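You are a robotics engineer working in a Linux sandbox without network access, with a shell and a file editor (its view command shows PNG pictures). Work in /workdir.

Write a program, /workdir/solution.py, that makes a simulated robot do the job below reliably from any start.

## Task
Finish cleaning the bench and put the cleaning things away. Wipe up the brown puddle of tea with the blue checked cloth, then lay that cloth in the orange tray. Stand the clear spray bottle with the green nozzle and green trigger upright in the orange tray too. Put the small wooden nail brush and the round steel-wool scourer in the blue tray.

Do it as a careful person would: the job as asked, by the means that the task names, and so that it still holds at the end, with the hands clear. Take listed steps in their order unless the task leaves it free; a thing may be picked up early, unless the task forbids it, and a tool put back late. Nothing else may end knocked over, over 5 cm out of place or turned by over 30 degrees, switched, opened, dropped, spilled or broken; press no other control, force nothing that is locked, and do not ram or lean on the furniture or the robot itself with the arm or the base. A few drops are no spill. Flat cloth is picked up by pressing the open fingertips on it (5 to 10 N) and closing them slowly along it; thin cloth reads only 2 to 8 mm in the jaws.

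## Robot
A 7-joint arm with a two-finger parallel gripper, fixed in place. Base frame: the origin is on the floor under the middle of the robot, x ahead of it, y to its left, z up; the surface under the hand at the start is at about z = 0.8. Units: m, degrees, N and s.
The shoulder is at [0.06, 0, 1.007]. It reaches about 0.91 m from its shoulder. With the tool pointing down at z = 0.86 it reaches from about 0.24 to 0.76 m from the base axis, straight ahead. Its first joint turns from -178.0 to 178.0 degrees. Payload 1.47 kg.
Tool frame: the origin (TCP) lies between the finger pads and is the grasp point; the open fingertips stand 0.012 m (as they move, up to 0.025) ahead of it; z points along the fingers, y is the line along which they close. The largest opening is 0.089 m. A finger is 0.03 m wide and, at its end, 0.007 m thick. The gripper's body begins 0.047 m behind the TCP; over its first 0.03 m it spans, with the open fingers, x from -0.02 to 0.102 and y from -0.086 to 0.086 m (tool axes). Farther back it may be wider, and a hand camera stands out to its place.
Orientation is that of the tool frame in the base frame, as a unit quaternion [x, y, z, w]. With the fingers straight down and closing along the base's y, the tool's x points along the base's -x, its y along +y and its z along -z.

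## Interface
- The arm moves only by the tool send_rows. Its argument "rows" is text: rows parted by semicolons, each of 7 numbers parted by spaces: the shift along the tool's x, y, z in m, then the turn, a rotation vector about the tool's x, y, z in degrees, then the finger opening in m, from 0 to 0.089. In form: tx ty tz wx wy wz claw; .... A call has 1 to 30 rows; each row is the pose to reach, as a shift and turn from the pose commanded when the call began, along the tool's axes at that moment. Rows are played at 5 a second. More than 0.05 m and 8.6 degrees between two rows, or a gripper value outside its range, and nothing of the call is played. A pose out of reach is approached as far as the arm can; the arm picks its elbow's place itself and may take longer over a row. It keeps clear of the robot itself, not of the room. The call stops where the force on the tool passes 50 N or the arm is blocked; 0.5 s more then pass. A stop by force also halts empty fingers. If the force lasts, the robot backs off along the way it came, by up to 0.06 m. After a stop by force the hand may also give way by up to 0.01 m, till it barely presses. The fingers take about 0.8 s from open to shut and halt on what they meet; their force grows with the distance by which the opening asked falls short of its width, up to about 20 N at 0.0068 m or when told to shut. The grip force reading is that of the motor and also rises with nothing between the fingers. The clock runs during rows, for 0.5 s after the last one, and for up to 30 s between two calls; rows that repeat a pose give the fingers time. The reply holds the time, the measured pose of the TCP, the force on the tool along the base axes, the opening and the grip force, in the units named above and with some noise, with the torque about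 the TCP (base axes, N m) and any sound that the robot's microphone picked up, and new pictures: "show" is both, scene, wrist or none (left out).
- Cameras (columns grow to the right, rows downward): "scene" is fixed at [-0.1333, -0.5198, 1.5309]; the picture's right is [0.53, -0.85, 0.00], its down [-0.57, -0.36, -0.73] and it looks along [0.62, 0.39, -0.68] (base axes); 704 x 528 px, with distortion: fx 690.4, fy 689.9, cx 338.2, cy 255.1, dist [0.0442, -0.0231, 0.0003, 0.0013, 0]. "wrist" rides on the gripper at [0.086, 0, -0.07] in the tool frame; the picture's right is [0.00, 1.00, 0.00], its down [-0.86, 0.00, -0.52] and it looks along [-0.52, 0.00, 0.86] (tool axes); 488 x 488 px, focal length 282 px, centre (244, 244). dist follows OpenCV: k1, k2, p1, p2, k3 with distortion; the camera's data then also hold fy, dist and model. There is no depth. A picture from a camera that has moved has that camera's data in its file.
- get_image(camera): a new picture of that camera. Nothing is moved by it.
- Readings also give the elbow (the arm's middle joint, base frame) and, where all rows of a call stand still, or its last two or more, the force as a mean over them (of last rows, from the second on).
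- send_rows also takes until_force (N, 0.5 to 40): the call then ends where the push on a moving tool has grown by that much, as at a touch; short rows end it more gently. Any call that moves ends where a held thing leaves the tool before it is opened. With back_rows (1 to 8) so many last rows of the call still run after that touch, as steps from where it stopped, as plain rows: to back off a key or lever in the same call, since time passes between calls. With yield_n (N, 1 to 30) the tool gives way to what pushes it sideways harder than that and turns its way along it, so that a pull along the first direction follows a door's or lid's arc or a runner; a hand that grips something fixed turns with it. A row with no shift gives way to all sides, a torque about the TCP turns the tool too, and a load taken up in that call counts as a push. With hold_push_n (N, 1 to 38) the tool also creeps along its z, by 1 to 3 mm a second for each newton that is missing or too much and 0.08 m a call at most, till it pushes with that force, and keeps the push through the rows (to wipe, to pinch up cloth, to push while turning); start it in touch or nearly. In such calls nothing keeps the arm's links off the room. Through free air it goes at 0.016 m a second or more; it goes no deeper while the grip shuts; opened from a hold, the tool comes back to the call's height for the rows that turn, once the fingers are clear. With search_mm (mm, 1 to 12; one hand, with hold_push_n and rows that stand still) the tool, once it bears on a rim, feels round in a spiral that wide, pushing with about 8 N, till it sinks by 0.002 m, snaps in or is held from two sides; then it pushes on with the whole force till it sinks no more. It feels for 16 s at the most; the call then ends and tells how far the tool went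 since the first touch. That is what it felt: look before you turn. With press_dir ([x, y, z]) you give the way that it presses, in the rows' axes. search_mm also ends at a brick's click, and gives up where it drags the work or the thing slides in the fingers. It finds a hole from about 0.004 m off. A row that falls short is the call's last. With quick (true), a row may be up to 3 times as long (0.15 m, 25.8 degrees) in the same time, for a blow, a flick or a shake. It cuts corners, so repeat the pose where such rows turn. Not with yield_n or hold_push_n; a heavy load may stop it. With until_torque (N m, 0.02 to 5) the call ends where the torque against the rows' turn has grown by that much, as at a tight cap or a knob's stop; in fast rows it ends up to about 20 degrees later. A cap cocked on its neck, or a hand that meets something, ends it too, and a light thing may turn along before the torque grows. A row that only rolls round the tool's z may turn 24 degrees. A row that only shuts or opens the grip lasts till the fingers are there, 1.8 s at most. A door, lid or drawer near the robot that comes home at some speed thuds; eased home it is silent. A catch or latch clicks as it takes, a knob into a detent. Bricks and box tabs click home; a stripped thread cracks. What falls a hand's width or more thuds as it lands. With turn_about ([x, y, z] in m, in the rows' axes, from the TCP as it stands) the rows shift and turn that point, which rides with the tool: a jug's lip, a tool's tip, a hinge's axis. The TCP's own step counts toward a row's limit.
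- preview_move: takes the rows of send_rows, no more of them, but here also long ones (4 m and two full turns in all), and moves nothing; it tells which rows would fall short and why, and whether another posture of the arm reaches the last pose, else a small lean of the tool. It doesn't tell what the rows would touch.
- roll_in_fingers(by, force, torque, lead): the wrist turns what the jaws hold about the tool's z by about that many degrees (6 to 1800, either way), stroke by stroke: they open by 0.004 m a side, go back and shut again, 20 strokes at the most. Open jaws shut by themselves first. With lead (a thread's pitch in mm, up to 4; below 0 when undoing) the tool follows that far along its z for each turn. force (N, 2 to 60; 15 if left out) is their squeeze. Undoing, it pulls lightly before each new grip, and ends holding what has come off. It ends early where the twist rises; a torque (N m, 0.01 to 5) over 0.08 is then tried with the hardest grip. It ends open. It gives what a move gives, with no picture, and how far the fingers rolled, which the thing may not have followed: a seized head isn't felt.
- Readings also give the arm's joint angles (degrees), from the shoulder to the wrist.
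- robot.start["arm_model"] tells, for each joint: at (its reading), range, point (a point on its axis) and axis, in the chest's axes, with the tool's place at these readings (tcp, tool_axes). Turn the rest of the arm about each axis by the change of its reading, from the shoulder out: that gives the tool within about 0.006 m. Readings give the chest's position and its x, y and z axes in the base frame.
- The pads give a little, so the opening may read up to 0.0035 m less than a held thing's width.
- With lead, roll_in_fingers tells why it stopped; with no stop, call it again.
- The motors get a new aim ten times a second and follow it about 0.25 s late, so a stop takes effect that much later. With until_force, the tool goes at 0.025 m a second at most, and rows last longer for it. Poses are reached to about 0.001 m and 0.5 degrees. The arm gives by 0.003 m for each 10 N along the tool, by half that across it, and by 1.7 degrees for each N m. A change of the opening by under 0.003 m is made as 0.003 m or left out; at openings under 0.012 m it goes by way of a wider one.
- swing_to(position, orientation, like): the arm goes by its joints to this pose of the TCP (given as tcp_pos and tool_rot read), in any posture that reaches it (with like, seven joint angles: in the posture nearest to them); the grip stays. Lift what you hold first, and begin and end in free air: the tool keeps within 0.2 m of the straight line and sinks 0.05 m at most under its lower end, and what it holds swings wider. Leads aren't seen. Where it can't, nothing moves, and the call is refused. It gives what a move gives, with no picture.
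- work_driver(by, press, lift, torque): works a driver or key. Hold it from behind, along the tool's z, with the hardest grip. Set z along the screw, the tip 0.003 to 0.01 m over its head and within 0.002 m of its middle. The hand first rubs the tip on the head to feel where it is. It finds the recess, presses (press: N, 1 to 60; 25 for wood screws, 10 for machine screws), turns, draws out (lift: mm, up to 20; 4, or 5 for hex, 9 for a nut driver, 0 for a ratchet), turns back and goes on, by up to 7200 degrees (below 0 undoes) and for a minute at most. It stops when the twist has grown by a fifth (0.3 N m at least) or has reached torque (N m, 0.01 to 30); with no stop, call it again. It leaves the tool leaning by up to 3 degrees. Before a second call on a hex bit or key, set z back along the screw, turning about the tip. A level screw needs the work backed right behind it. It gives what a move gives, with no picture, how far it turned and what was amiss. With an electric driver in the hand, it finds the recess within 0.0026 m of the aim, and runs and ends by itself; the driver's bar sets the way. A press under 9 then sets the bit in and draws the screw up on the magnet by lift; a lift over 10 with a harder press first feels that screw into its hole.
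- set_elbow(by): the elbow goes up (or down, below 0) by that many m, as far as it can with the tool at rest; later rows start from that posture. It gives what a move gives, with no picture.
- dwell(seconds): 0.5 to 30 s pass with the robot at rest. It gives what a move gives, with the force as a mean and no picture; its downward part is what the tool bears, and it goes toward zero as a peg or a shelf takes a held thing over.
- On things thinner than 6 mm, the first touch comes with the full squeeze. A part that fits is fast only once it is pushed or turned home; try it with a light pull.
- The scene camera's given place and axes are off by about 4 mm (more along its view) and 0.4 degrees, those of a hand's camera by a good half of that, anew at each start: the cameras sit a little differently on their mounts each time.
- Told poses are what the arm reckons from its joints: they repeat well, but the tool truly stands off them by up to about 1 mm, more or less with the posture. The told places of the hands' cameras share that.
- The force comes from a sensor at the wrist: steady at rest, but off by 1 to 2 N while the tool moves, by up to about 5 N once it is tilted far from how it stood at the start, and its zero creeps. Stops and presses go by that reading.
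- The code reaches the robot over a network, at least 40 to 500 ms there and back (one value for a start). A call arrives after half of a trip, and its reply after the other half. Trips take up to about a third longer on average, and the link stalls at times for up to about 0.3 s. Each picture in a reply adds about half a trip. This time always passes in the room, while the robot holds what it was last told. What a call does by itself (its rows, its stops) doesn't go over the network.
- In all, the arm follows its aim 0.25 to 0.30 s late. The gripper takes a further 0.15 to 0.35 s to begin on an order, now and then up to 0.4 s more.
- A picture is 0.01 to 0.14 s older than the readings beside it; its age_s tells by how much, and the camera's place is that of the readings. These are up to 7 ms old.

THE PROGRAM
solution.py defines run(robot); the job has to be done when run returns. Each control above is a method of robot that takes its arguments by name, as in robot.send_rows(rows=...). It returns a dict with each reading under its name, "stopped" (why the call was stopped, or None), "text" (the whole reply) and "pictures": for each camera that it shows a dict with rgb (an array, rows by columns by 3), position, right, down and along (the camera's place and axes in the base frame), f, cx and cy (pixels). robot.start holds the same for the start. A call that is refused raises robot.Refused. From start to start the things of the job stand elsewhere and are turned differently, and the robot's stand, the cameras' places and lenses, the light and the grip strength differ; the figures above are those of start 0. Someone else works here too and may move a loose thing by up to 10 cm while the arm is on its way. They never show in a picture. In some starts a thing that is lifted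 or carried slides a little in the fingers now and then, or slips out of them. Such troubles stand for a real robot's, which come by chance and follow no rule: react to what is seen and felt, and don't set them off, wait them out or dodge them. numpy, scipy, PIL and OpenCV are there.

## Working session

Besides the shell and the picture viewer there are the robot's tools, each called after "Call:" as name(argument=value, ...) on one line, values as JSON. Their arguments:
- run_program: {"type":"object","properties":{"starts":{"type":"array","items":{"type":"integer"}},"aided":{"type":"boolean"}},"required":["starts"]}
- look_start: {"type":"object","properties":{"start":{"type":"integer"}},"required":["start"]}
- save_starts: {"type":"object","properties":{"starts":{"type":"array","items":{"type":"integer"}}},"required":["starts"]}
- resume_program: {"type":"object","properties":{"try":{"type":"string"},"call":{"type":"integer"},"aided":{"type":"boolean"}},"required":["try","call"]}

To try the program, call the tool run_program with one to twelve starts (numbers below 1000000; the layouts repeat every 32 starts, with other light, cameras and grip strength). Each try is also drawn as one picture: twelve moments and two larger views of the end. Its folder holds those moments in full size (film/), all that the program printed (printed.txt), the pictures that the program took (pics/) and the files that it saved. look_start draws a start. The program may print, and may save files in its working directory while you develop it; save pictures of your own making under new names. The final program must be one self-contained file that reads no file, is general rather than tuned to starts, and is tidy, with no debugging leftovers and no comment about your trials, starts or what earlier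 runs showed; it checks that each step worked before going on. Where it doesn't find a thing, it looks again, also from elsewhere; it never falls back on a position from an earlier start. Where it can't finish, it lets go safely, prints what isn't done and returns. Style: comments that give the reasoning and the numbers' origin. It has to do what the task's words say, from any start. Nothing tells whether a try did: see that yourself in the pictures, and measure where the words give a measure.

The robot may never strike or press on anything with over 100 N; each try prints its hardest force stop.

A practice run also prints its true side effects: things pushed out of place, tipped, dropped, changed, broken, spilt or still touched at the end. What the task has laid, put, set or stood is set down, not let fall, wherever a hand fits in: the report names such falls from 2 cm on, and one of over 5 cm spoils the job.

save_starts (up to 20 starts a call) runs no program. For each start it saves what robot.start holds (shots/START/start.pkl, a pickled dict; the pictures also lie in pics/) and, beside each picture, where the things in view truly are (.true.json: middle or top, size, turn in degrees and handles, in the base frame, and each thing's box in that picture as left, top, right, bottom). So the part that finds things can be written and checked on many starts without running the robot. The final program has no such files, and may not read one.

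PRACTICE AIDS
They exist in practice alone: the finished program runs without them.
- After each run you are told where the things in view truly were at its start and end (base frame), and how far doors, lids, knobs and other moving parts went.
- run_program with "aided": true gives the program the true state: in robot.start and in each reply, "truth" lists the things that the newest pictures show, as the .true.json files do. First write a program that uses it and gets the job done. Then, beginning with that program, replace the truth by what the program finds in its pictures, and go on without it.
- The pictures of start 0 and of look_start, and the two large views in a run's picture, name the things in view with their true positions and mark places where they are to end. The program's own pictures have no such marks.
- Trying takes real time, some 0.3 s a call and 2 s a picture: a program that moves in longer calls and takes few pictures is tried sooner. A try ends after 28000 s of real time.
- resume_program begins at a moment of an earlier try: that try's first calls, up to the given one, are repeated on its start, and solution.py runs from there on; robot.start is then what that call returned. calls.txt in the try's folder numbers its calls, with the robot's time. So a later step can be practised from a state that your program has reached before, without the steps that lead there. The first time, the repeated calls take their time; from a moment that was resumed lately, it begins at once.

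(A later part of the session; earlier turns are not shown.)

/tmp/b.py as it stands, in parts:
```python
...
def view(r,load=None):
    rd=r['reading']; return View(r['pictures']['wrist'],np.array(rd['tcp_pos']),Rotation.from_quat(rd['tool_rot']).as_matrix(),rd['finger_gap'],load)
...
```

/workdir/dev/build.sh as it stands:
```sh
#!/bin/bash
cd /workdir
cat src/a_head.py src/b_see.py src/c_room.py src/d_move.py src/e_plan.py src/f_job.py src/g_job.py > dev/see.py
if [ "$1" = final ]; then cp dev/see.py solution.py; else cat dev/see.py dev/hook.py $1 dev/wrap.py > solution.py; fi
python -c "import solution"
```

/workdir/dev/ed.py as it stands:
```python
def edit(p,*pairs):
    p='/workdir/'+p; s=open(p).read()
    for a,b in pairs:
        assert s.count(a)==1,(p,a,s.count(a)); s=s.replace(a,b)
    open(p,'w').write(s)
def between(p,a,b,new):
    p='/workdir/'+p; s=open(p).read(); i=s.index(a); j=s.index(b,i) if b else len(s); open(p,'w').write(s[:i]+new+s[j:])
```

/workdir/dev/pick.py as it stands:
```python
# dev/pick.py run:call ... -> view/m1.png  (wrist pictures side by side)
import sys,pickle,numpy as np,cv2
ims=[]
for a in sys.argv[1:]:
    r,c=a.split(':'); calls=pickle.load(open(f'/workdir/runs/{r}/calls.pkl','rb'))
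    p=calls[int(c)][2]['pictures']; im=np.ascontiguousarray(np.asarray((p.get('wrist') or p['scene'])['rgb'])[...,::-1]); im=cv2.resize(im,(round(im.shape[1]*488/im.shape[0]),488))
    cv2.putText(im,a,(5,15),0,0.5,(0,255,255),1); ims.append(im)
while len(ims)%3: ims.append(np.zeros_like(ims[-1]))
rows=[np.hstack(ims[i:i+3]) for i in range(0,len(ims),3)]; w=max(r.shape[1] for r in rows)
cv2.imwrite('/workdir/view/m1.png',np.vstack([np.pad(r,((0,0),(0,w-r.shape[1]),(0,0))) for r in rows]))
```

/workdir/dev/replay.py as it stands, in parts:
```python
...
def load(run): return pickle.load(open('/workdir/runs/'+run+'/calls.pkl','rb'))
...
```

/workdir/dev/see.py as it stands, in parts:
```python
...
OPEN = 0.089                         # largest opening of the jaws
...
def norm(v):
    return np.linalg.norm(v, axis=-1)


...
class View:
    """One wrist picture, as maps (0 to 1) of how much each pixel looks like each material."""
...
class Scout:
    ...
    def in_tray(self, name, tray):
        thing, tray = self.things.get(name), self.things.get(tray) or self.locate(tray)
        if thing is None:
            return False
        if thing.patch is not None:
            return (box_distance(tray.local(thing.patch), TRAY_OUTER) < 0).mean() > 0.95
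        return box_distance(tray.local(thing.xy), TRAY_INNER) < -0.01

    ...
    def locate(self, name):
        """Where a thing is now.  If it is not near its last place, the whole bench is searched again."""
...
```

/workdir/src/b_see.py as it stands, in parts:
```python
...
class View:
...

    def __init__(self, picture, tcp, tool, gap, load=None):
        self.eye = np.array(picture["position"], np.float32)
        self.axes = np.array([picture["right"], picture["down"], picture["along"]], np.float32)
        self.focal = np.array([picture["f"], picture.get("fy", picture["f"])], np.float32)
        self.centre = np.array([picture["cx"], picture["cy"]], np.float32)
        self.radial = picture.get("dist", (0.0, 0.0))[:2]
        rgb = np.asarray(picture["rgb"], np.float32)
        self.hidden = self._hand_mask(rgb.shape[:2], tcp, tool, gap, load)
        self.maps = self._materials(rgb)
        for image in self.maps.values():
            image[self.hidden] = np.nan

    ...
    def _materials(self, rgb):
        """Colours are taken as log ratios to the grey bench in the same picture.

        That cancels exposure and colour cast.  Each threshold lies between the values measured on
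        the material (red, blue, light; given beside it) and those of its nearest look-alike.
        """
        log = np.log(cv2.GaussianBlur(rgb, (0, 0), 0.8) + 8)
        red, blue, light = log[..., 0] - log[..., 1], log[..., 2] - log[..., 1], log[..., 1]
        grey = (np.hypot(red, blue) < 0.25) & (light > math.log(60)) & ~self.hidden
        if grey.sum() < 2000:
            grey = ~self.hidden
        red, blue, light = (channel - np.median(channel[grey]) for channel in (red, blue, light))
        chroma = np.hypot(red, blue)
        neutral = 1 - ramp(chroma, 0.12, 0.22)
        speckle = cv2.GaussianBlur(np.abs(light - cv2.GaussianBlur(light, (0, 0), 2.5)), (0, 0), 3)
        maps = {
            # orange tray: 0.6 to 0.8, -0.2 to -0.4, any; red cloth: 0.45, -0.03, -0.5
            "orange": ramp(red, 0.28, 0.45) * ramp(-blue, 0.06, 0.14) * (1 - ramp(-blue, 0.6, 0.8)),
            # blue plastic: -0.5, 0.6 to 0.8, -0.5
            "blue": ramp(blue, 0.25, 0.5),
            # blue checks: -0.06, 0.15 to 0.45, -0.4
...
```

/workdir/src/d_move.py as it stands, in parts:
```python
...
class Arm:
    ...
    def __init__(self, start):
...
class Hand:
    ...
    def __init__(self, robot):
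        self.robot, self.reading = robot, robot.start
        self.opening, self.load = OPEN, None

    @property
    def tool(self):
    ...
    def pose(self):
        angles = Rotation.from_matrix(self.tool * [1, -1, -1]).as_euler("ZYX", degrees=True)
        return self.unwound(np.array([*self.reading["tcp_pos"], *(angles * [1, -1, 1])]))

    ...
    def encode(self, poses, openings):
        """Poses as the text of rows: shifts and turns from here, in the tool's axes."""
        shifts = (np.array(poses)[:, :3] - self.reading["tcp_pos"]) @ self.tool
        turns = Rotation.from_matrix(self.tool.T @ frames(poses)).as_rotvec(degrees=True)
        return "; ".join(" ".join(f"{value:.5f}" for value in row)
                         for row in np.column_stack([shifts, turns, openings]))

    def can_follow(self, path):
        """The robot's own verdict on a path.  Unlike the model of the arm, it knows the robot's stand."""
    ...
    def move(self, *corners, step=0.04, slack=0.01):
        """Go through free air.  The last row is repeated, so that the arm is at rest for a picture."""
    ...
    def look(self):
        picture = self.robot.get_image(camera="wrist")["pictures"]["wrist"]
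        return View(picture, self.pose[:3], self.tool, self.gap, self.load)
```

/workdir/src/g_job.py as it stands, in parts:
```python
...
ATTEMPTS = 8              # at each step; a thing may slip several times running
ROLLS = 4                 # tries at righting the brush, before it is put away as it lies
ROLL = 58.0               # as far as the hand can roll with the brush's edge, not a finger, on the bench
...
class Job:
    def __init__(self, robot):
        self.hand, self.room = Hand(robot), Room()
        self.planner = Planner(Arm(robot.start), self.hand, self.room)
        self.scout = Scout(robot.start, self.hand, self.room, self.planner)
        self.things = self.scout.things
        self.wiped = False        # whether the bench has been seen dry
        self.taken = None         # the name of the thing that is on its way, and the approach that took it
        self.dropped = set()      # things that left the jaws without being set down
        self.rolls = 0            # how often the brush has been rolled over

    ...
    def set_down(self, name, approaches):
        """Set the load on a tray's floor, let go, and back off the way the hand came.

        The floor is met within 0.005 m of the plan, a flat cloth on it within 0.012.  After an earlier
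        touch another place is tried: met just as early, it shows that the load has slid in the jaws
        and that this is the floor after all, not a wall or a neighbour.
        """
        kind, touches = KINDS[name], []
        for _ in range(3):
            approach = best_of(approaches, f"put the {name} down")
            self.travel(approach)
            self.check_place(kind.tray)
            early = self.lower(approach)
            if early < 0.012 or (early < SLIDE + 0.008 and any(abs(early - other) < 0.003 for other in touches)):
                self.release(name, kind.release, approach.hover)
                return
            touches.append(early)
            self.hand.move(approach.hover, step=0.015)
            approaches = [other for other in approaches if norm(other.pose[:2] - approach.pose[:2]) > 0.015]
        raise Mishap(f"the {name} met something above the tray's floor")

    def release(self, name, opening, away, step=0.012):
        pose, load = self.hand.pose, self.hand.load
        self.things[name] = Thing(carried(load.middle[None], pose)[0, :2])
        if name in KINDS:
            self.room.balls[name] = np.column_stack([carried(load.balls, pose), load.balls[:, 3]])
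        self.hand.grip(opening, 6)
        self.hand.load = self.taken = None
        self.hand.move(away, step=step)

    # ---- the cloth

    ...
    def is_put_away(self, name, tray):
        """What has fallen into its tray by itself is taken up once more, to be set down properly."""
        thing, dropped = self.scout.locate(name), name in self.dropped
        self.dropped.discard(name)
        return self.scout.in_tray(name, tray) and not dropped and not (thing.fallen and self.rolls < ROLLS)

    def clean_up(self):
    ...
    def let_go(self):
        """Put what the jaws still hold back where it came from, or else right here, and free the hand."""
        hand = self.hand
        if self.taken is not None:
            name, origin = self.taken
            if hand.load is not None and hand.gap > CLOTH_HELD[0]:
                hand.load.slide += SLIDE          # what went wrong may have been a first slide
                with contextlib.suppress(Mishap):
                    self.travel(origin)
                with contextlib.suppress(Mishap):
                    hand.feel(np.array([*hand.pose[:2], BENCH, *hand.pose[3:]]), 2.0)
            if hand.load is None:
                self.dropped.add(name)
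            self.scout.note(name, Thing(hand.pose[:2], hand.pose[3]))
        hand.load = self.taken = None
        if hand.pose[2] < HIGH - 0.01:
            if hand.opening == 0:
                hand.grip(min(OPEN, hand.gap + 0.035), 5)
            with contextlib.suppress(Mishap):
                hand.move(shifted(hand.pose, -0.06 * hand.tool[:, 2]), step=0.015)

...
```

```bash
cd /workdir; grep -n "MISHAP\|^== " runs/027_start49/log.txt | cut -c1-200 | head -80; cat dev/hook.py dev/wrap.py
```

```text
1:== clean_up 
2:== survey 
72:== pinch_cloth 
90:== wipe 
103:== lay_cloth 
114:== clean_up 
128:== stand_bottle 
140:== take bottle
158:== set_down bottle
170:== stand_bottle 
177:== put_away brush
191:== take brush
209:== set_down brush
230:!! MISHAP put_away brush stopped in row 3: the held thing left the tool; the commanded pose is now the measured one
231:== let_go 
234:== put_away brush
251:== take brush
267:!! MISHAP put_away brush the brush is no longer where it was
268:== let_go 
270:== put_away brush
278:== put_away scourer
291:== take scourer
309:== set_down scourer
321:== put_away scourer
328:== clean_up 
333:== stand_bottle 
338:== put_away brush
343:== put_away scourer


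def _hook(spy):
    import functools
    def show(v):
        if isinstance(v,Thing): return 'Thing(%.3f %.3f y%.0f s%.2f)%s'%(*v.xy,v.yaw,v.score,' FALLEN'*v.fallen)
        if isinstance(v,Approach): return 'App(%s hov%s cost %.2f clear %.3f)'%(v.pose,v.hover[:3],v.cost,v.clearance)
        if isinstance(v,list) and v and isinstance(v[0],Approach): return show(v[0])
        if isinstance(v,list) and v and isinstance(v[0],np.ndarray): return str([(len(p),p.mean(0)) for p in v])
        if isinstance(v,tuple): return 'n%d z %s clear %.3f'%(len(v[0]),' '.join('%.0f'%(1000*z-800) for z in v[0][::max(1,len(v[0])//8),2]),v[1])
        return str(v)[:80]
    def trace(cls,name,pre=False):
        if not hasattr(cls,name): return
        f=getattr(cls,name)
        @functools.wraps(f)
        def g(self,*a,**k):
            tag=name+' '+' '.join(x for x in a if isinstance(x,str))
            if pre: spy.note('==',tag)
            t=_tm.process_time()
            try: r=f(self,*a,**k)
            except Mishap as e:
                if pre and name in('clean_up','stand_bottle','put_away'): spy.note('!! MISHAP',tag,e)
                raise
            if not pre: spy.note('  >',tag,show(r),'%.1fs'%(_tm.process_time()-t))
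            return r
        setattr(cls,name,g)
    for n in ('find','find_tea','is_in_place'): trace(Scout,n)
    for n in ('home_in','lower'): trace(Job,n)
    for n in ('approaches','route'): trace(Planner,n)
    trace(View,'share')
    trace(Scout,'survey',True)
    for n in ('clean_up','stand_bottle','put_away','let_go','take','set_down','wipe','pinch_cloth','lay_cloth','roll_brush','raise_bottle'): trace(Job,n,True)


# ======================= development logging (not part of the final program)
import pickle as _pk, time as _tm, traceback as _tb
class _Spy:
    def __init__(s,robot):
        s.r=robot; s.start=robot.start; s.Refused=robot.Refused; s.log=open('log.txt','w'); s.calls=[]; s.last=robot.start; s.n=0; s.t0=_tm.time()
        s.calls.append(('start',{}, {k:v for k,v in robot.start.items()}))
    def note(s,*a):
        print(*a,file=s.log,flush=True)
    def __getattr__(s,name):
        f=getattr(s.r,name)
        def g(**kw):
            try: r=f(**kw)
            except s.Refused as e:
                s.note('REFUSED',name,e); raise
            s.n+=1; s.calls.append((name,kw,r))
            if name=='get_image': s.note(s.n,'image',kw.get('camera')); s.calls[-1][2]['reading']={k:v for k,v in s.last.items() if k!='pictures'}
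            elif name=="preview_move": s.note(s.n,"preview",r["text"][:110]) if "short" in r["text"] else None
            elif 'tcp_pos' in r:
                s.last=r; o={k:v for k,v in kw.items() if k not in('rows','position','orientation','like')}
                s.note(s.n,name,kw['rows'].count(';')+1 if 'rows' in kw else '',o or '','t',r['time'],'p',r['tcp_pos'],'F',r['wrist_force'],'gap',r['finger_gap'],'q',[round(v) for v in r['joint angles']],'STOP '+r['stopped'][:150] if r['stopped'] else '', ' '.join(l for l in r['text'].split('\n') if 'sound' in l or 'heard' in l))
            return r
        return g
_run=run
def run(robot):
    global _spy
    _spy=_Spy(robot); np.set_printoptions(precision=3,suppress=True,linewidth=200)
    try:
        if '_hook' in globals(): _hook(_spy)
        _run(_spy)
    except Exception:
        _spy.note(_tb.format_exc()); print(_tb.format_exc()[-600:])
    finally:
        _spy.note('real',round(_tm.time()-_spy.t0)); _pk.dump(_spy.calls,open('calls.pkl','wb'))
```

```bash
cd /workdir; sed -n 191,280p runs/027_start49/log.txt | sed -e 's/q \[.*\] //' | cut -c1-230
```

```text
== take brush
132 swing_to   t 245.3 p [0.5032, -0.2315, 1.2193] F [-0.7, 0.2, -0.9] gap 0.0886  
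133 send_rows 2  t 246.3 p [0.5052, -0.2288, 1.2206] F [-0.3, 0.3, -0.6] gap 0.0886  
134 image wrist
  > find brush Thing(0.584 -0.271 y-44 s1.00) 0.1s
  > approaches  App([  0.587  -0.275   0.829 -43.608   0.531   1.173] hov[ 0.586 -0.275  0.909] cost 0.28 clear 0.020) 1.8s
  > route  n15 z 400 379 358 338 317 296 275 255 234 213 192 172 151 130 109 clear 0.039 0.0s
136 send_rows 16  t 252.2 p [0.5871, -0.2741, 0.9091] F [0.0, 0.4, -0.4] gap 0.0577  
137 image wrist
138 send_rows 2  t 253.3 p [0.5829, -0.2749, 0.9091] F [-0.2, 0.5, -0.6] gap 0.0577  
  > home_in brush App([  0.584  -0.275   0.829 -43.608   0.531   1.173] hov[ 0.583 -0.275  0.909] cost 0.28 clear 0.020) 2.0s
139 send_rows 16 {'until_force': 3.0} t 257.1 p [0.5844, -0.2751, 0.8298] F [-0.3, 0.4, -0.7] gap 0.0577  
140 image wrist
  > share brush 1.0 0.0s
  > is_in_place brush True 0.0s
141 send_rows 11  t 261.0 p [0.5844, -0.2752, 0.8303] F [-0.2, 0.5, -0.6] gap 0.0357  
142 send_rows 4  t 262.4 p [0.5839, -0.2748, 0.8541] F [-0.6, 0.4, -1.1] gap 0.0357  
  > approaches  App([ 0.746  0.017  0.837 55.369  4.208 -0.605] hov[0.744 0.015 0.938] cost 0.90 clear 0.019) 7.7s
== set_down brush
  > route  n21 z 55 56 57 57 58 78 116 136 138 138 138 clear 0.012 2.0s
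144 send_rows 28  t 278.3 p [0.4541, -0.0884, 0.9209] F [-0.6, 0.5, -1.1] gap 0.0339  
145 send_rows 16  t 282.1 p [0.7435, 0.0149, 0.9397] F [0.0, 0.2, -0.8] gap 0.0339  
146 image wrist
  > share blue 0.863698107130984 0.0s
  > is_in_place blue True 0.0s
147 send_rows 15 {'until_force': 2.0} t 285.8 p [0.7455, 0.0158, 0.8672] F [0.1, 0.5, -1.1] gap 0.0339  
148 send_rows 15 {'until_force': 2.0} t 287.2 p [0.7463, 0.0166, 0.8615] F [0.0, 0.3, -1.0] gap 0.0339 STOP stopped in row 4: the force on the tool changed by as much as was asked; the commanded pose now lies on the row's line, as
  > lower  0.024062054658099186 0.0s
149 send_rows 7  t 289.2 p [0.7439, 0.0152, 0.9394] F [0.1, 0.4, -0.9] gap 0.0339  
  > route  n14 z 138 136 136 136 135 135 135 135 135 137 137 137 137 137 clear 0.014 1.5s
151 send_rows 28  t 296.9 p [0.6814, 0.0079, 0.9366] F [-0.1, 0.1, -1.3] gap 0.0339  
152 send_rows 8  t 299.3 p [0.672, 0.0356, 0.9369] F [-0.5, 0.0, -1.3] gap 0.0339  
153 image wrist
  > share blue 0.9632958632249099 0.0s
  > is_in_place blue True 0.0s
154 send_rows 15 {'until_force': 2.0} t 303.0 p [0.6716, 0.0377, 0.8659] F [0.0, 0.2, -1.1] gap 0.0339  
155 send_rows 15 {'until_force': 2.0} t 304.3 p [0.6728, 0.0389, 0.8632] F [0.2, 0.1, 2.8] gap 0.0 STOP stopped in row 4: the force on the tool changed by as much as was asked; the commanded pose now lies on the row's line, as far
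  > lower  0.027069040343040696 0.0s
156 send_rows 6  t 305.2 p [0.6716, 0.0368, 0.894] F [-0.5, 0.3, -0.4] gap 0.0 STOP stopped in row 3: the held thing left the tool; the commanded pose is now the measured one 
!! MISHAP put_away brush stopped in row 3: the held thing left the tool; the commanded pose is now the measured one
== let_go 
157 send_rows 8  t 308.8 p [0.6713, 0.0371, 0.8941] F [0.1, 0.3, -0.9] gap 0.0353  
158 send_rows 5  t 310.3 p [0.6718, 0.0344, 0.9539] F [-0.2, 0.6, -0.6] gap 0.0347  
== put_away brush
  > route  n17 z 169 218 269 316 326 335 345 355 400 clear 0.038 0.9s
160 send_rows 28  t 317.5 p [0.6002, 0.0224, 1.1489] F [0.2, 0.0, -0.7] gap 0.0353  
161 send_rows 6  t 319.2 p [0.5781, 0.0288, 1.2004] F [-0.1, 0.1, -0.4] gap 0.0347  
162 swing_to   t 320.1 p [0.5813, 0.0315, 1.2201] F [-0.4, 0.3, -0.5] gap 0.0347  
163 send_rows 2  t 321.6 p [0.5828, 0.0317, 1.2192] F [0.0, 0.8, -0.6] gap 0.0886  
164 image wrist
  > find brush Thing(0.675 0.043 y-78 s1.00) 0.1s
165 swing_to   t 323.6 p [0.6237, -0.0207, 1.2207] F [-0.4, 0.0, -0.5] gap 0.0886  
166 send_rows 2  t 325.3 p [0.6246, -0.024, 1.2199] F [0.1, 0.1, -0.7] gap 0.0886  
167 image wrist
168 swing_to   t 327.3 p [0.6083, 0.1323, 1.22] F [0.0, 0.5, -0.2] gap 0.0886  
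169 send_rows 2  t 329.1 p [0.6083, 0.1358, 1.2199] F [0.1, 0.1, -0.1] gap 0.0886  
170 image wrist
  > find blue Thing(0.712 0.065 y90 s0.83) 0.1s
  > approaches  App([ 0.737  0.015  0.834 48.438  3.764  0.356] hov[0.734 0.01  0.915] cost 0.18 clear 0.023) 6.3s
  > approaches  App([ 0.75   0.01   0.834 62.412  8.34   0.021] hov[0.749 0.01  0.935] cost 0.80 clear 0.016) 8.1s
== take brush
171 swing_to   t 345.4 p [0.5857, 0.0384, 1.2198] F [-0.1, 0.6, -0.5] gap 0.0886  
172 send_rows 2  t 347.2 p [0.5848, 0.0353, 1.2199] F [0.0, 0.4, -0.6] gap 0.0886  
173 image wrist
  > find brush Thing(0.675 0.043 y-78 s1.00) 0.1s
  > approaches  App([  0.677   0.035   0.83  -77.615  -5.684  -0.986] hov[0.677 0.035 0.91 ] cost 1.21 clear 0.012) 2.3s
  > route  n20 z 395 346 331 319 307 295 273 223 174 130 clear 0.023 1.4s
175 send_rows 28  t 357.2 p [0.6167, 0.0125, 1.092] F [-0.1, 0.3, -0.6] gap 0.0584  
176 send_rows 10  t 359.8 p [0.6778, 0.0342, 0.9098] F [-0.3, 0.4, -0.5] gap 0.0584  
177 image wrist
178 send_rows 2  t 360.9 p [0.6748, 0.0373, 0.9101] F [-0.1, 0.1, -0.2] gap 0.0584  
  > home_in brush App([  0.675   0.038   0.83  -77.615  -5.684  -0.986] hov[0.675 0.038 0.91 ] cost 1.21 clear 0.012) 3.8s
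179 send_rows 16 {'until_force': 3.0} t 364.7 p [0.6747, 0.0392, 0.8303] F [0.3, 0.1, -0.4] gap 0.0584  
180 image wrist
  > share brush 0.0 0.0s
  > is_in_place brush False 0.0s
!! MISHAP put_away brush the brush is no longer where it was
== let_go 
181 send_rows 6  t 366.6 p [0.6769, 0.0335, 0.8905] F [-0.2, 0.4, -0.5] gap 0.0584  
== put_away brush
  > route  n20 z 112 156 200 230 252 274 296 318 341 375 clear 0.034 1.1s
183 send_rows 28  t 373.9 p [0.5889, 0.0193, 1.1407] F [-0.2, 0.6, -0.3] gap 0.0584  
184 send_rows 5  t 375.5 p [0.5791, 0.0278, 1.2002] F [-0.2, 0.3, -0.8] gap 0.0584  
185 swing_to   t 376.3 p [0.5833, 0.0398, 1.2196] F [0.1, 0.5, -0.5] gap 0.0584  
186 send_rows 2  t 377.3 p [0.5832, 0.0398, 1.2207] F [-0.2, 0.1, -0.6] gap 0.0886  
187 image wrist
  > find brush Thing(0.675 0.043 y-77 s1.00) 0.1s
== put_away scourer
188 swing_to   t 379.6 p [0.4321, -0.1156, 1.2202] F [0.1, 0.2, -0.5] gap 0.0886  
189 send_rows 2  t 381.4 p [0.4318, -0.1145, 1.2201] F [-0.2, 0.2, -0.6] gap 0.0886  
```

```bash
cd /workdir; python dev/pick.py 027_start49:140 027_start49:146 027_start49:153 027_start49:173 027_start49:177 027_start49:180; cat runs/027_start49/printed.txt | tail -20
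```

```text
While trying to put the nail brush in the blue tray: stopped in row 3: the held thing left the tool; the commanded pose is now the measured one
While trying to put the nail brush in the blue tray: the brush is no longer where it was
All done.
```

View /workdir/view/m1.png

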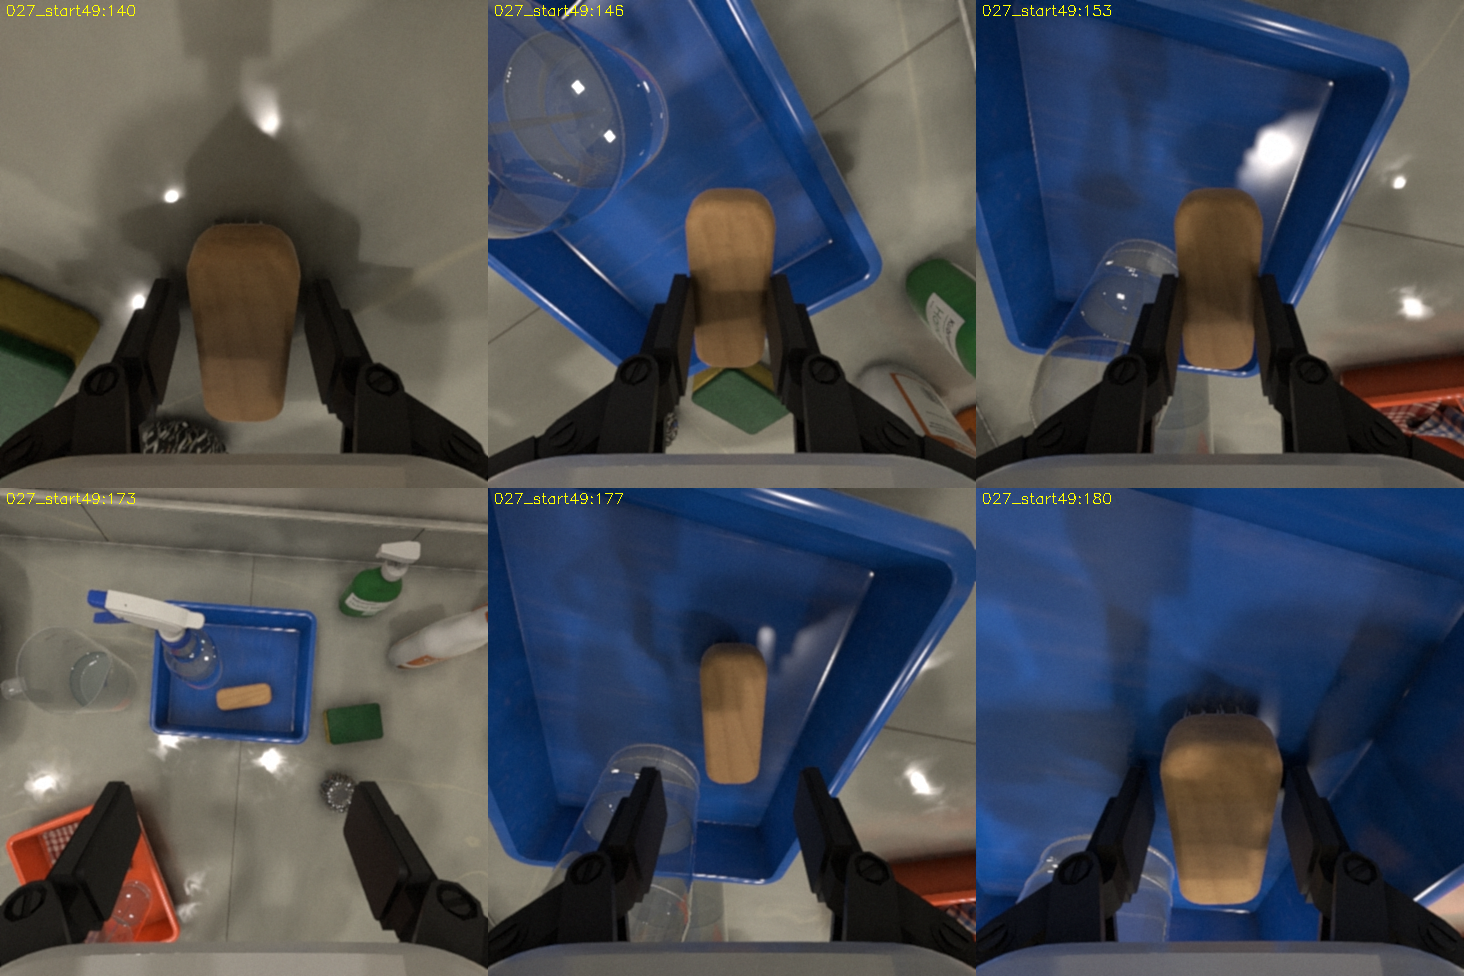

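```bash
cd /workdir; cat > /tmp/ref.py <<'E'
import sys,pickle,math,numpy as np,cv2
sys.path.insert(0,'dev')
import see
from scipy.spatial.transform import Rotation
for run in sys.argv[1:]:
    calls=pickle.load(open(f'runs/{run}/calls.pkl','rb'))
    print(run)
    out=[]
    for i,(n,k,r) in enumerate(calls):
        if n!='get_image': continue
        p=r['pictures']['wrist']; rd=r['reading']
        v=see.View(p,np.array(rd['tcp_pos']),Rotation.from_quat(rd['tool_rot']).as_matrix(),rd['finger_gap'])
        rgb=np.asarray(p['rgb'],np.float32)
        log=np.log(cv2.GaussianBlur(rgb,(0,0),0.8)+8)
        red,blue,light=log[...,0]-log[...,1],log[...,2]-log[...,1],log[...,1]
        grey=(np.hypot(red,blue)<0.25)&(light>math.log(60))&~v.hidden
        out.append('%d:z%.2f n%dk %.2f %.2f %.2f'%(i,rd['tcp_pos'][2],grey.sum()/1000,*[np.median(c[grey]) for c in(red,blue,light)]))
    print(' | '.join(out[:3]+[o for o in out if 'z0.' in o]))
E
python /tmp/ref.py 027_start49 027_start50 027_start92
```

```text
027_start49
4:z1.30 n160k 0.04 -0.12 4.88 | 7:z1.30 n148k 0.04 -0.12 4.93 | 10:z1.30 n136k 0.04 -0.12 4.87 | 59:z0.93 n163k 0.04 -0.12 4.94 | 61:z0.83 n155k 0.04 -0.13 4.77 | 73:z0.93 n126k 0.04 -0.12 4.85 | 77:z0.96 n66k 0.04 -0.12 4.90 | 137:z0.91 n148k 0.05 -0.13 4.89 | 140:z0.83 n141k 0.05 -0.14 4.76 | 146:z0.94 n79k 0.03 -0.12 4.76 | 153:z0.94 n57k 0.04 -0.12 4.81 | 177:z0.91 n35k 0.04 -0.11 4.81 | 180:z0.83 n1k 0.06 0.08 4.52 | 202:z0.91 n146k 0.04 -0.13 4.86 | 205:z0.83 n145k 0.04 -0.13 4.81 | 211:z0.92 n82k 0.03 -0.11 4.76
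027_start50
4:z1.30 n159k -0.01 -0.09 4.72 | 7:z1.30 n150k -0.01 -0.09 4.79 | 10:z1.30 n130k -0.01 -0.09 4.75 | 59:z0.93 n153k -0.01 -0.09 4.81 | 61:z0.83 n145k -0.01 -0.09 4.68 | 73:z0.93 n139k -0.01 -0.09 4.81 | 76:z0.96 n75k -0.00 -0.09 4.70 | 146:z0.91 n142k -0.01 -0.10 4.82 | 149:z0.83 n143k -0.00 -0.10 4.67 | 155:z0.94 n70k -0.02 -0.08 4.73 | 179:z0.91 n153k -0.00 -0.10 4.64 | 182:z0.83 n143k -0.00 -0.10 4.61 | 187:z0.92 n39k -0.01 -0.05 4.84
027_start92
4:z1.30 n159k -0.08 -0.03 4.74 | 7:z1.30 n146k -0.09 -0.03 4.69 | 10:z1.30 n142k -0.09 -0.03 4.83 | 59:z0.93 n143k -0.09 -0.03 4.76 | 61:z0.83 n138k -0.08 -0.04 4.61 | 73:z0.93 n144k -0.09 -0.03 4.73 | 77:z0.95 n80k -0.08 -0.03 4.80 | 139:z0.91 n159k -0.09 -0.03 4.81 | 142:z0.83 n162k -0.09 -0.03 4.86 | 161:z0.91 n167k -0.09 -0.03 4.81 | 164:z0.83 n153k -0.09 -0.04 4.86 | 170:z0.94 n107k -0.09 -0.02 4.67 | 194:z0.91 n174k -0.09 -0.04 4.84 | 197:z0.83 n157k -0.08 -0.04 4.72 | 203:z0.92 n59k -0.09 -0.02 4.46
```

```bash
cd /workdir; cat > /tmp/low.py <<'E'
import glob,re
for d in sorted(glob.glob('runs/02*_start*')+glob.glob('runs/01[6-9]*_start*')):
    try: L=open(d+'/log.txt').read().split('\n')
    except: continue
    name=None; gap=None; g0=None
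    for l in L:
        m=re.search(r' gap (\S+)',l)
        if m: gap=float(m[1])
        if l.startswith('== set_down'): name=l.split()[2]; g0=gap
        if '> lower' in l:
            e=float(l.split()[2])
            print(name,'%.4f %.4f d%.4f early %.3f'%(g0,gap,gap-g0,e),d[5:])
E
python /tmp/low.py | sort -k1,1 -k6,6n | awk '{ if ($6>0.006 || $4!~/d-?0.000[0-4]/) print; else n[$1]++ } END {for (k in n) print k, n[k], "normal"}'
```

```text
brush 0.0360 0.0355 d-0.0005 early 0.004 017_start17
scourer 0.0415 0.0408 d-0.0007 early 0.000 017_start17
scourer 0.0419 0.0413 d-0.0006 early 0.001 017_start18
scourer 4 normal
brush 5 normal
bottle 6 normalTraceback (most recent call last):
  File "/tmp/low.py", line 12, in <module>
    print(name,'%.4f %.4f d%.4f early %.3f'%(g0,gap,gap-g0,e),d[5:])
                                                    ~~~^~~
TypeError: unsupported operand type(s) for -: 'float' and 'NoneType'
```

```bash
cd /workdir; sed -i "s/if '> lower' in l:/if '> lower' in l and g0:/" /tmp/low.py; python /tmp/low.py | sort -k1,1 -k6,6n | awk '{ if ($6>0.006 || $4!~/d-?0.000[0-4]/) print; else n[$1]++ } END {for (k in n) print k, n[k], "normal"}'
```

```text
bottle 0.0240 0.0240 d0.0000 early 0.017 024_start60
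bottle 0.0240 0.0240 d0.0000 early 0.017 024_start60
bottle 0.0240 0.0240 d0.0000 early 0.019 024_start60
brush 0.0360 0.0355 d-0.0005 early 0.004 017_start17
brush 0.0356 0.0361 d0.0005 early 0.012 025_start7
brush 0.0356 0.0361 d0.0005 early 0.020 023_start7
brush 0.0356 0.0361 d0.0005 early 0.020 023_start7
brush 0.0359 0.0359 d0.0000 early 0.020 024_start53
brush 0.0359 0.0359 d0.0000 early 0.021 024_start53
brush 0.0359 0.0359 d0.0000 early 0.021 024_start53
brush 0.0357 0.0339 d-0.0018 early 0.024 027_start49
brush 0.0360 0.0348 d-0.0012 early 0.024 027_start47
brush 0.0360 0.0348 d-0.0012 early 0.024 027_start47
brush 0.0357 0.0000 d-0.0357 early 0.027 027_start49
brush 0.0357 0.0357 d0.0000 early 0.027 023_start21
brush 0.0357 0.0357 d0.0000 early 0.035 023_start21
scourer 0.0421 0.0416 d-0.0005 early -0.001 024_start53
scourer 0.0415 0.0408 d-0.0007 early 0.000 017_start17
scourer 0.0421 0.0408 d-0.0013 early 0.000 024_start44
scourer 0.0423 0.0428 d0.0005 early -0.000 024_start40
scourer 0.0432 0.0425 d-0.0007 early 0.000 023_start21
scourer 0.0437 0.0423 d-0.0014 early 0.000 027_start49
scourer 0.0419 0.0413 d-0.0006 early 0.001 017_start18
scourer 32 normal
brush 33 normal
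bottle 39 normal
```

```bash
cd /workdir; cat > /tmp/e.py <<'E'
import sys; sys.path.insert(0,'dev')
from ed import edit
edit('src/b_see.py',
('''    def __init__(self, picture, tcp, tool, gap, load=None):
''','''    def __init__(self, picture, tcp, tool, gap, load=None, bench=None):
        self.bench = bench        # the bench's colour in the last picture that showed enough of it
'''),
('''        if grey.sum() < 2000:
            grey = ~self.hidden
        red, blue, light = (channel - np.median(channel[grey]) for channel in (red, blue, light))
''','''        if grey.mean() > 0.1 or self.bench is None:       # from inside a tray, next to no bench shows
            self.bench = [np.median(channel[grey if grey.any() else ~self.hidden]) for channel in (red, blue, light)]
        red, blue, light = red - self.bench[0], blue - self.bench[1], light - self.bench[2]
'''))
edit('src/d_move.py',
('''        self.opening, self.load = OPEN, None
''','''        self.opening, self.load = OPEN, None
        self.bench_colour = None
'''),
('''        return View(picture, self.pose[:3], self.tool, self.gap, self.load)
''','''        view = View(picture, self.pose[:3], self.tool, self.gap, self.load, self.bench_colour)
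        self.bench_colour = view.bench
        return view
'''),
('''.as_rotvec(degrees=True)
        return "; "''','''.as_rotvec(degrees=True)
        for last, turn in zip(turns, turns[1:]):
            if norm(turn - last) > 180:           # past a half turn, go on round instead of flipping over
                turn *= 1 - 360 / norm(turn)
        return "; "'''))
edit('src/g_job.py',
('abs(early - other) < 0.003','abs(early - other) < 0.005'),
('''        self.dropped = set()      # things that left the jaws without being set down
''','''        self.dropped = {}         # things that left the jaws without being set down: tries left to retake each
'''),
('''        thing, dropped = self.scout.locate(name), name in self.dropped
        self.dropped.discard(name)
        return self.scout.in_tray(name, tray) and not dropped and not (thing.fallen and self.rolls < ROLLS)
''','''        thing, tries = self.scout.locate(name), self.dropped.get(name, 0)
        self.dropped[name] = max(tries - 1, 0)
        return self.scout.in_tray(name, tray) and not tries and not (thing.fallen and self.rolls < ROLLS)
'''),
('''                self.dropped.add(name)
''','''                self.dropped[name] = RETAKES
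'''),
('''        self.hand.load = self.taken = None
        self.hand.move(away, step=step)
''','''        self.hand.load = self.taken = None
        self.dropped.pop(name, None)
        self.hand.move(away, step=step)
'''),
('''ROLLS = 4 ''','''RETAKES = 3               # tries at taking up a thing that fell into its tray, before it is left there
ROLLS = 4 '''))
E
python /tmp/e.py; dev/build.sh
```

```text
(no output)
```

```bash
cd /workdir; cat /tmp/mem.py; cat dev/replay.py; free -m; nproc
```

```text
import sys,time,resource,functools,tracemalloc; sys.path.insert(0,'dev')
import replay as R, see as M, numpy as np
C=R.load(sys.argv[1]); base=resource.getrusage(0).ru_maxrss/1024; print('base',base)
tracemalloc.start()
def tr(cls,n):
    f=getattr(cls,n)
    def g(*a,**k):
        tracemalloc.reset_peak(); t=time.time(); r=f(*a,**k); c,p=tracemalloc.get_traced_memory()
        if p>100e6: print(n,'peak %d MB now %d, %.1fs'%(p/1e6,c/1e6,time.time()-t))
        return r
    setattr(cls,n,g)
tr(M.Planner,'approaches'); tr(M.Planner,'route'); tr(M.Room,'map_clutter'); tr(M.Outline,'find'); tr(M.Scout,'find_tea'); tr(M.Scout,'find_cloth')
try: R.replay(M,sys.argv[1],175)
except RuntimeError as e: print(e)
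print('rss',resource.getrusage(0).ru_maxrss/1024)
# replay(run, stop) re-runs the code in module M on recorded replies until call `stop`; returns job
import pickle,sys,numpy as np
sys.path.insert(0,'/workdir/dev')
class Stop(Exception): pass
class Replay:
    class Refused(Exception): pass
    def __init__(s,C,stop): s.C=C; s.start=C[0][2]; s.n=0; s.stop=stop
    def __getattr__(s,name):
        def g(**kw):
            if s.n>=s.stop: raise Stop
            c=s.C[s.n+1]
            if c[0]!=name:
                if name=='swing_to': raise s.Refused('')
                raise RuntimeError('diverged at %d: %s vs %s'%(s.n+1,name,c[0]))
            s.n+=1; return c[2]
        return g
def load(run): return pickle.load(open('/workdir/runs/'+run+'/calls.pkl','rb'))
def replay(M,run,stop):
    r=Replay(load(run),stop); job=M.Job(r)
    try: job.do()
    except Stop: pass
    return job
def save(job,path):
    T=lambda t:dict(t.__dict__)
    pickle.dump(dict(start=job.hand.robot.start,reading=job.hand.reading,opening=job.hand.opening,load=job.hand.load and T(job.hand.load),things={k:T(v) for k,v in job.things.items()},
      balls=job.room.balls,field=job.room.field,corner=job.room.corner,spill=job.scout.spill,ahead=job.scout.ahead),open(path,'wb'))
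def restore(M,path):
    s=pickle.load(open(path,'rb'))
    class R: start=s['start']
    job=M.Job(R); job.hand.reading=s['reading']; job.hand.opening=s['opening']; job.hand.load=s['load'] and M.Load(**s['load'])
    for k,v in s['things'].items(): job.things[k]=M.Thing(**v)
    job.room.trays={k:job.things[k] for k in M.TRAYS}; job.room.balls=s['balls']; job.room.field=s['field']; job.room.corner=s['corner']; job.scout.spill=s['spill']; job.scout.ahead=s['ahead']
    return job
               total        used        free      shared  buff/cache   available
Mem:            3984         360        3299          13         553        3623
Swap:              0           0           0
2
```

```bash
cd /workdir; timeout 500 python /tmp/mem.py 027_start50
```

```text
base 119.4921875
find peak 121 MB now 101, 0.5s
find peak 124 MB now 101, 0.7s
find peak 118 MB now 101, 0.2s
find peak 118 MB now 101, 0.3s
find peak 119 MB now 101, 0.3s
find peak 117 MB now 101, 0.1s
find peak 230 MB now 194, 0.6s
find peak 230 MB now 194, 0.6s
find peak 231 MB now 194, 1.2s
find peak 225 MB now 194, 0.4s
find peak 225 MB now 194, 0.4s
find peak 225 MB now 194, 0.6s
find peak 223 MB now 194, 0.2s
find_cloth peak 257 MB now 194, 0.3s
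find peak 197 MB now 194, 0.2s
find_tea peak 245 MB now 194, 0.3s
map_clutter peak 419 MB now 208, 2.6s
route peak 119 MB now 57, 2.0s
route peak 107 MB now 57, 2.1s
route peak 144 MB now 57, 3.7s
approaches peak 100 MB now 57, 8.0s
approaches peak 108 MB now 57, 9.2s
approaches peak 108 MB now 57, 9.8s
route peak 179 MB now 57, 3.5s
approaches peak 100 MB now 57, 9.9s
rss 561.921875
```

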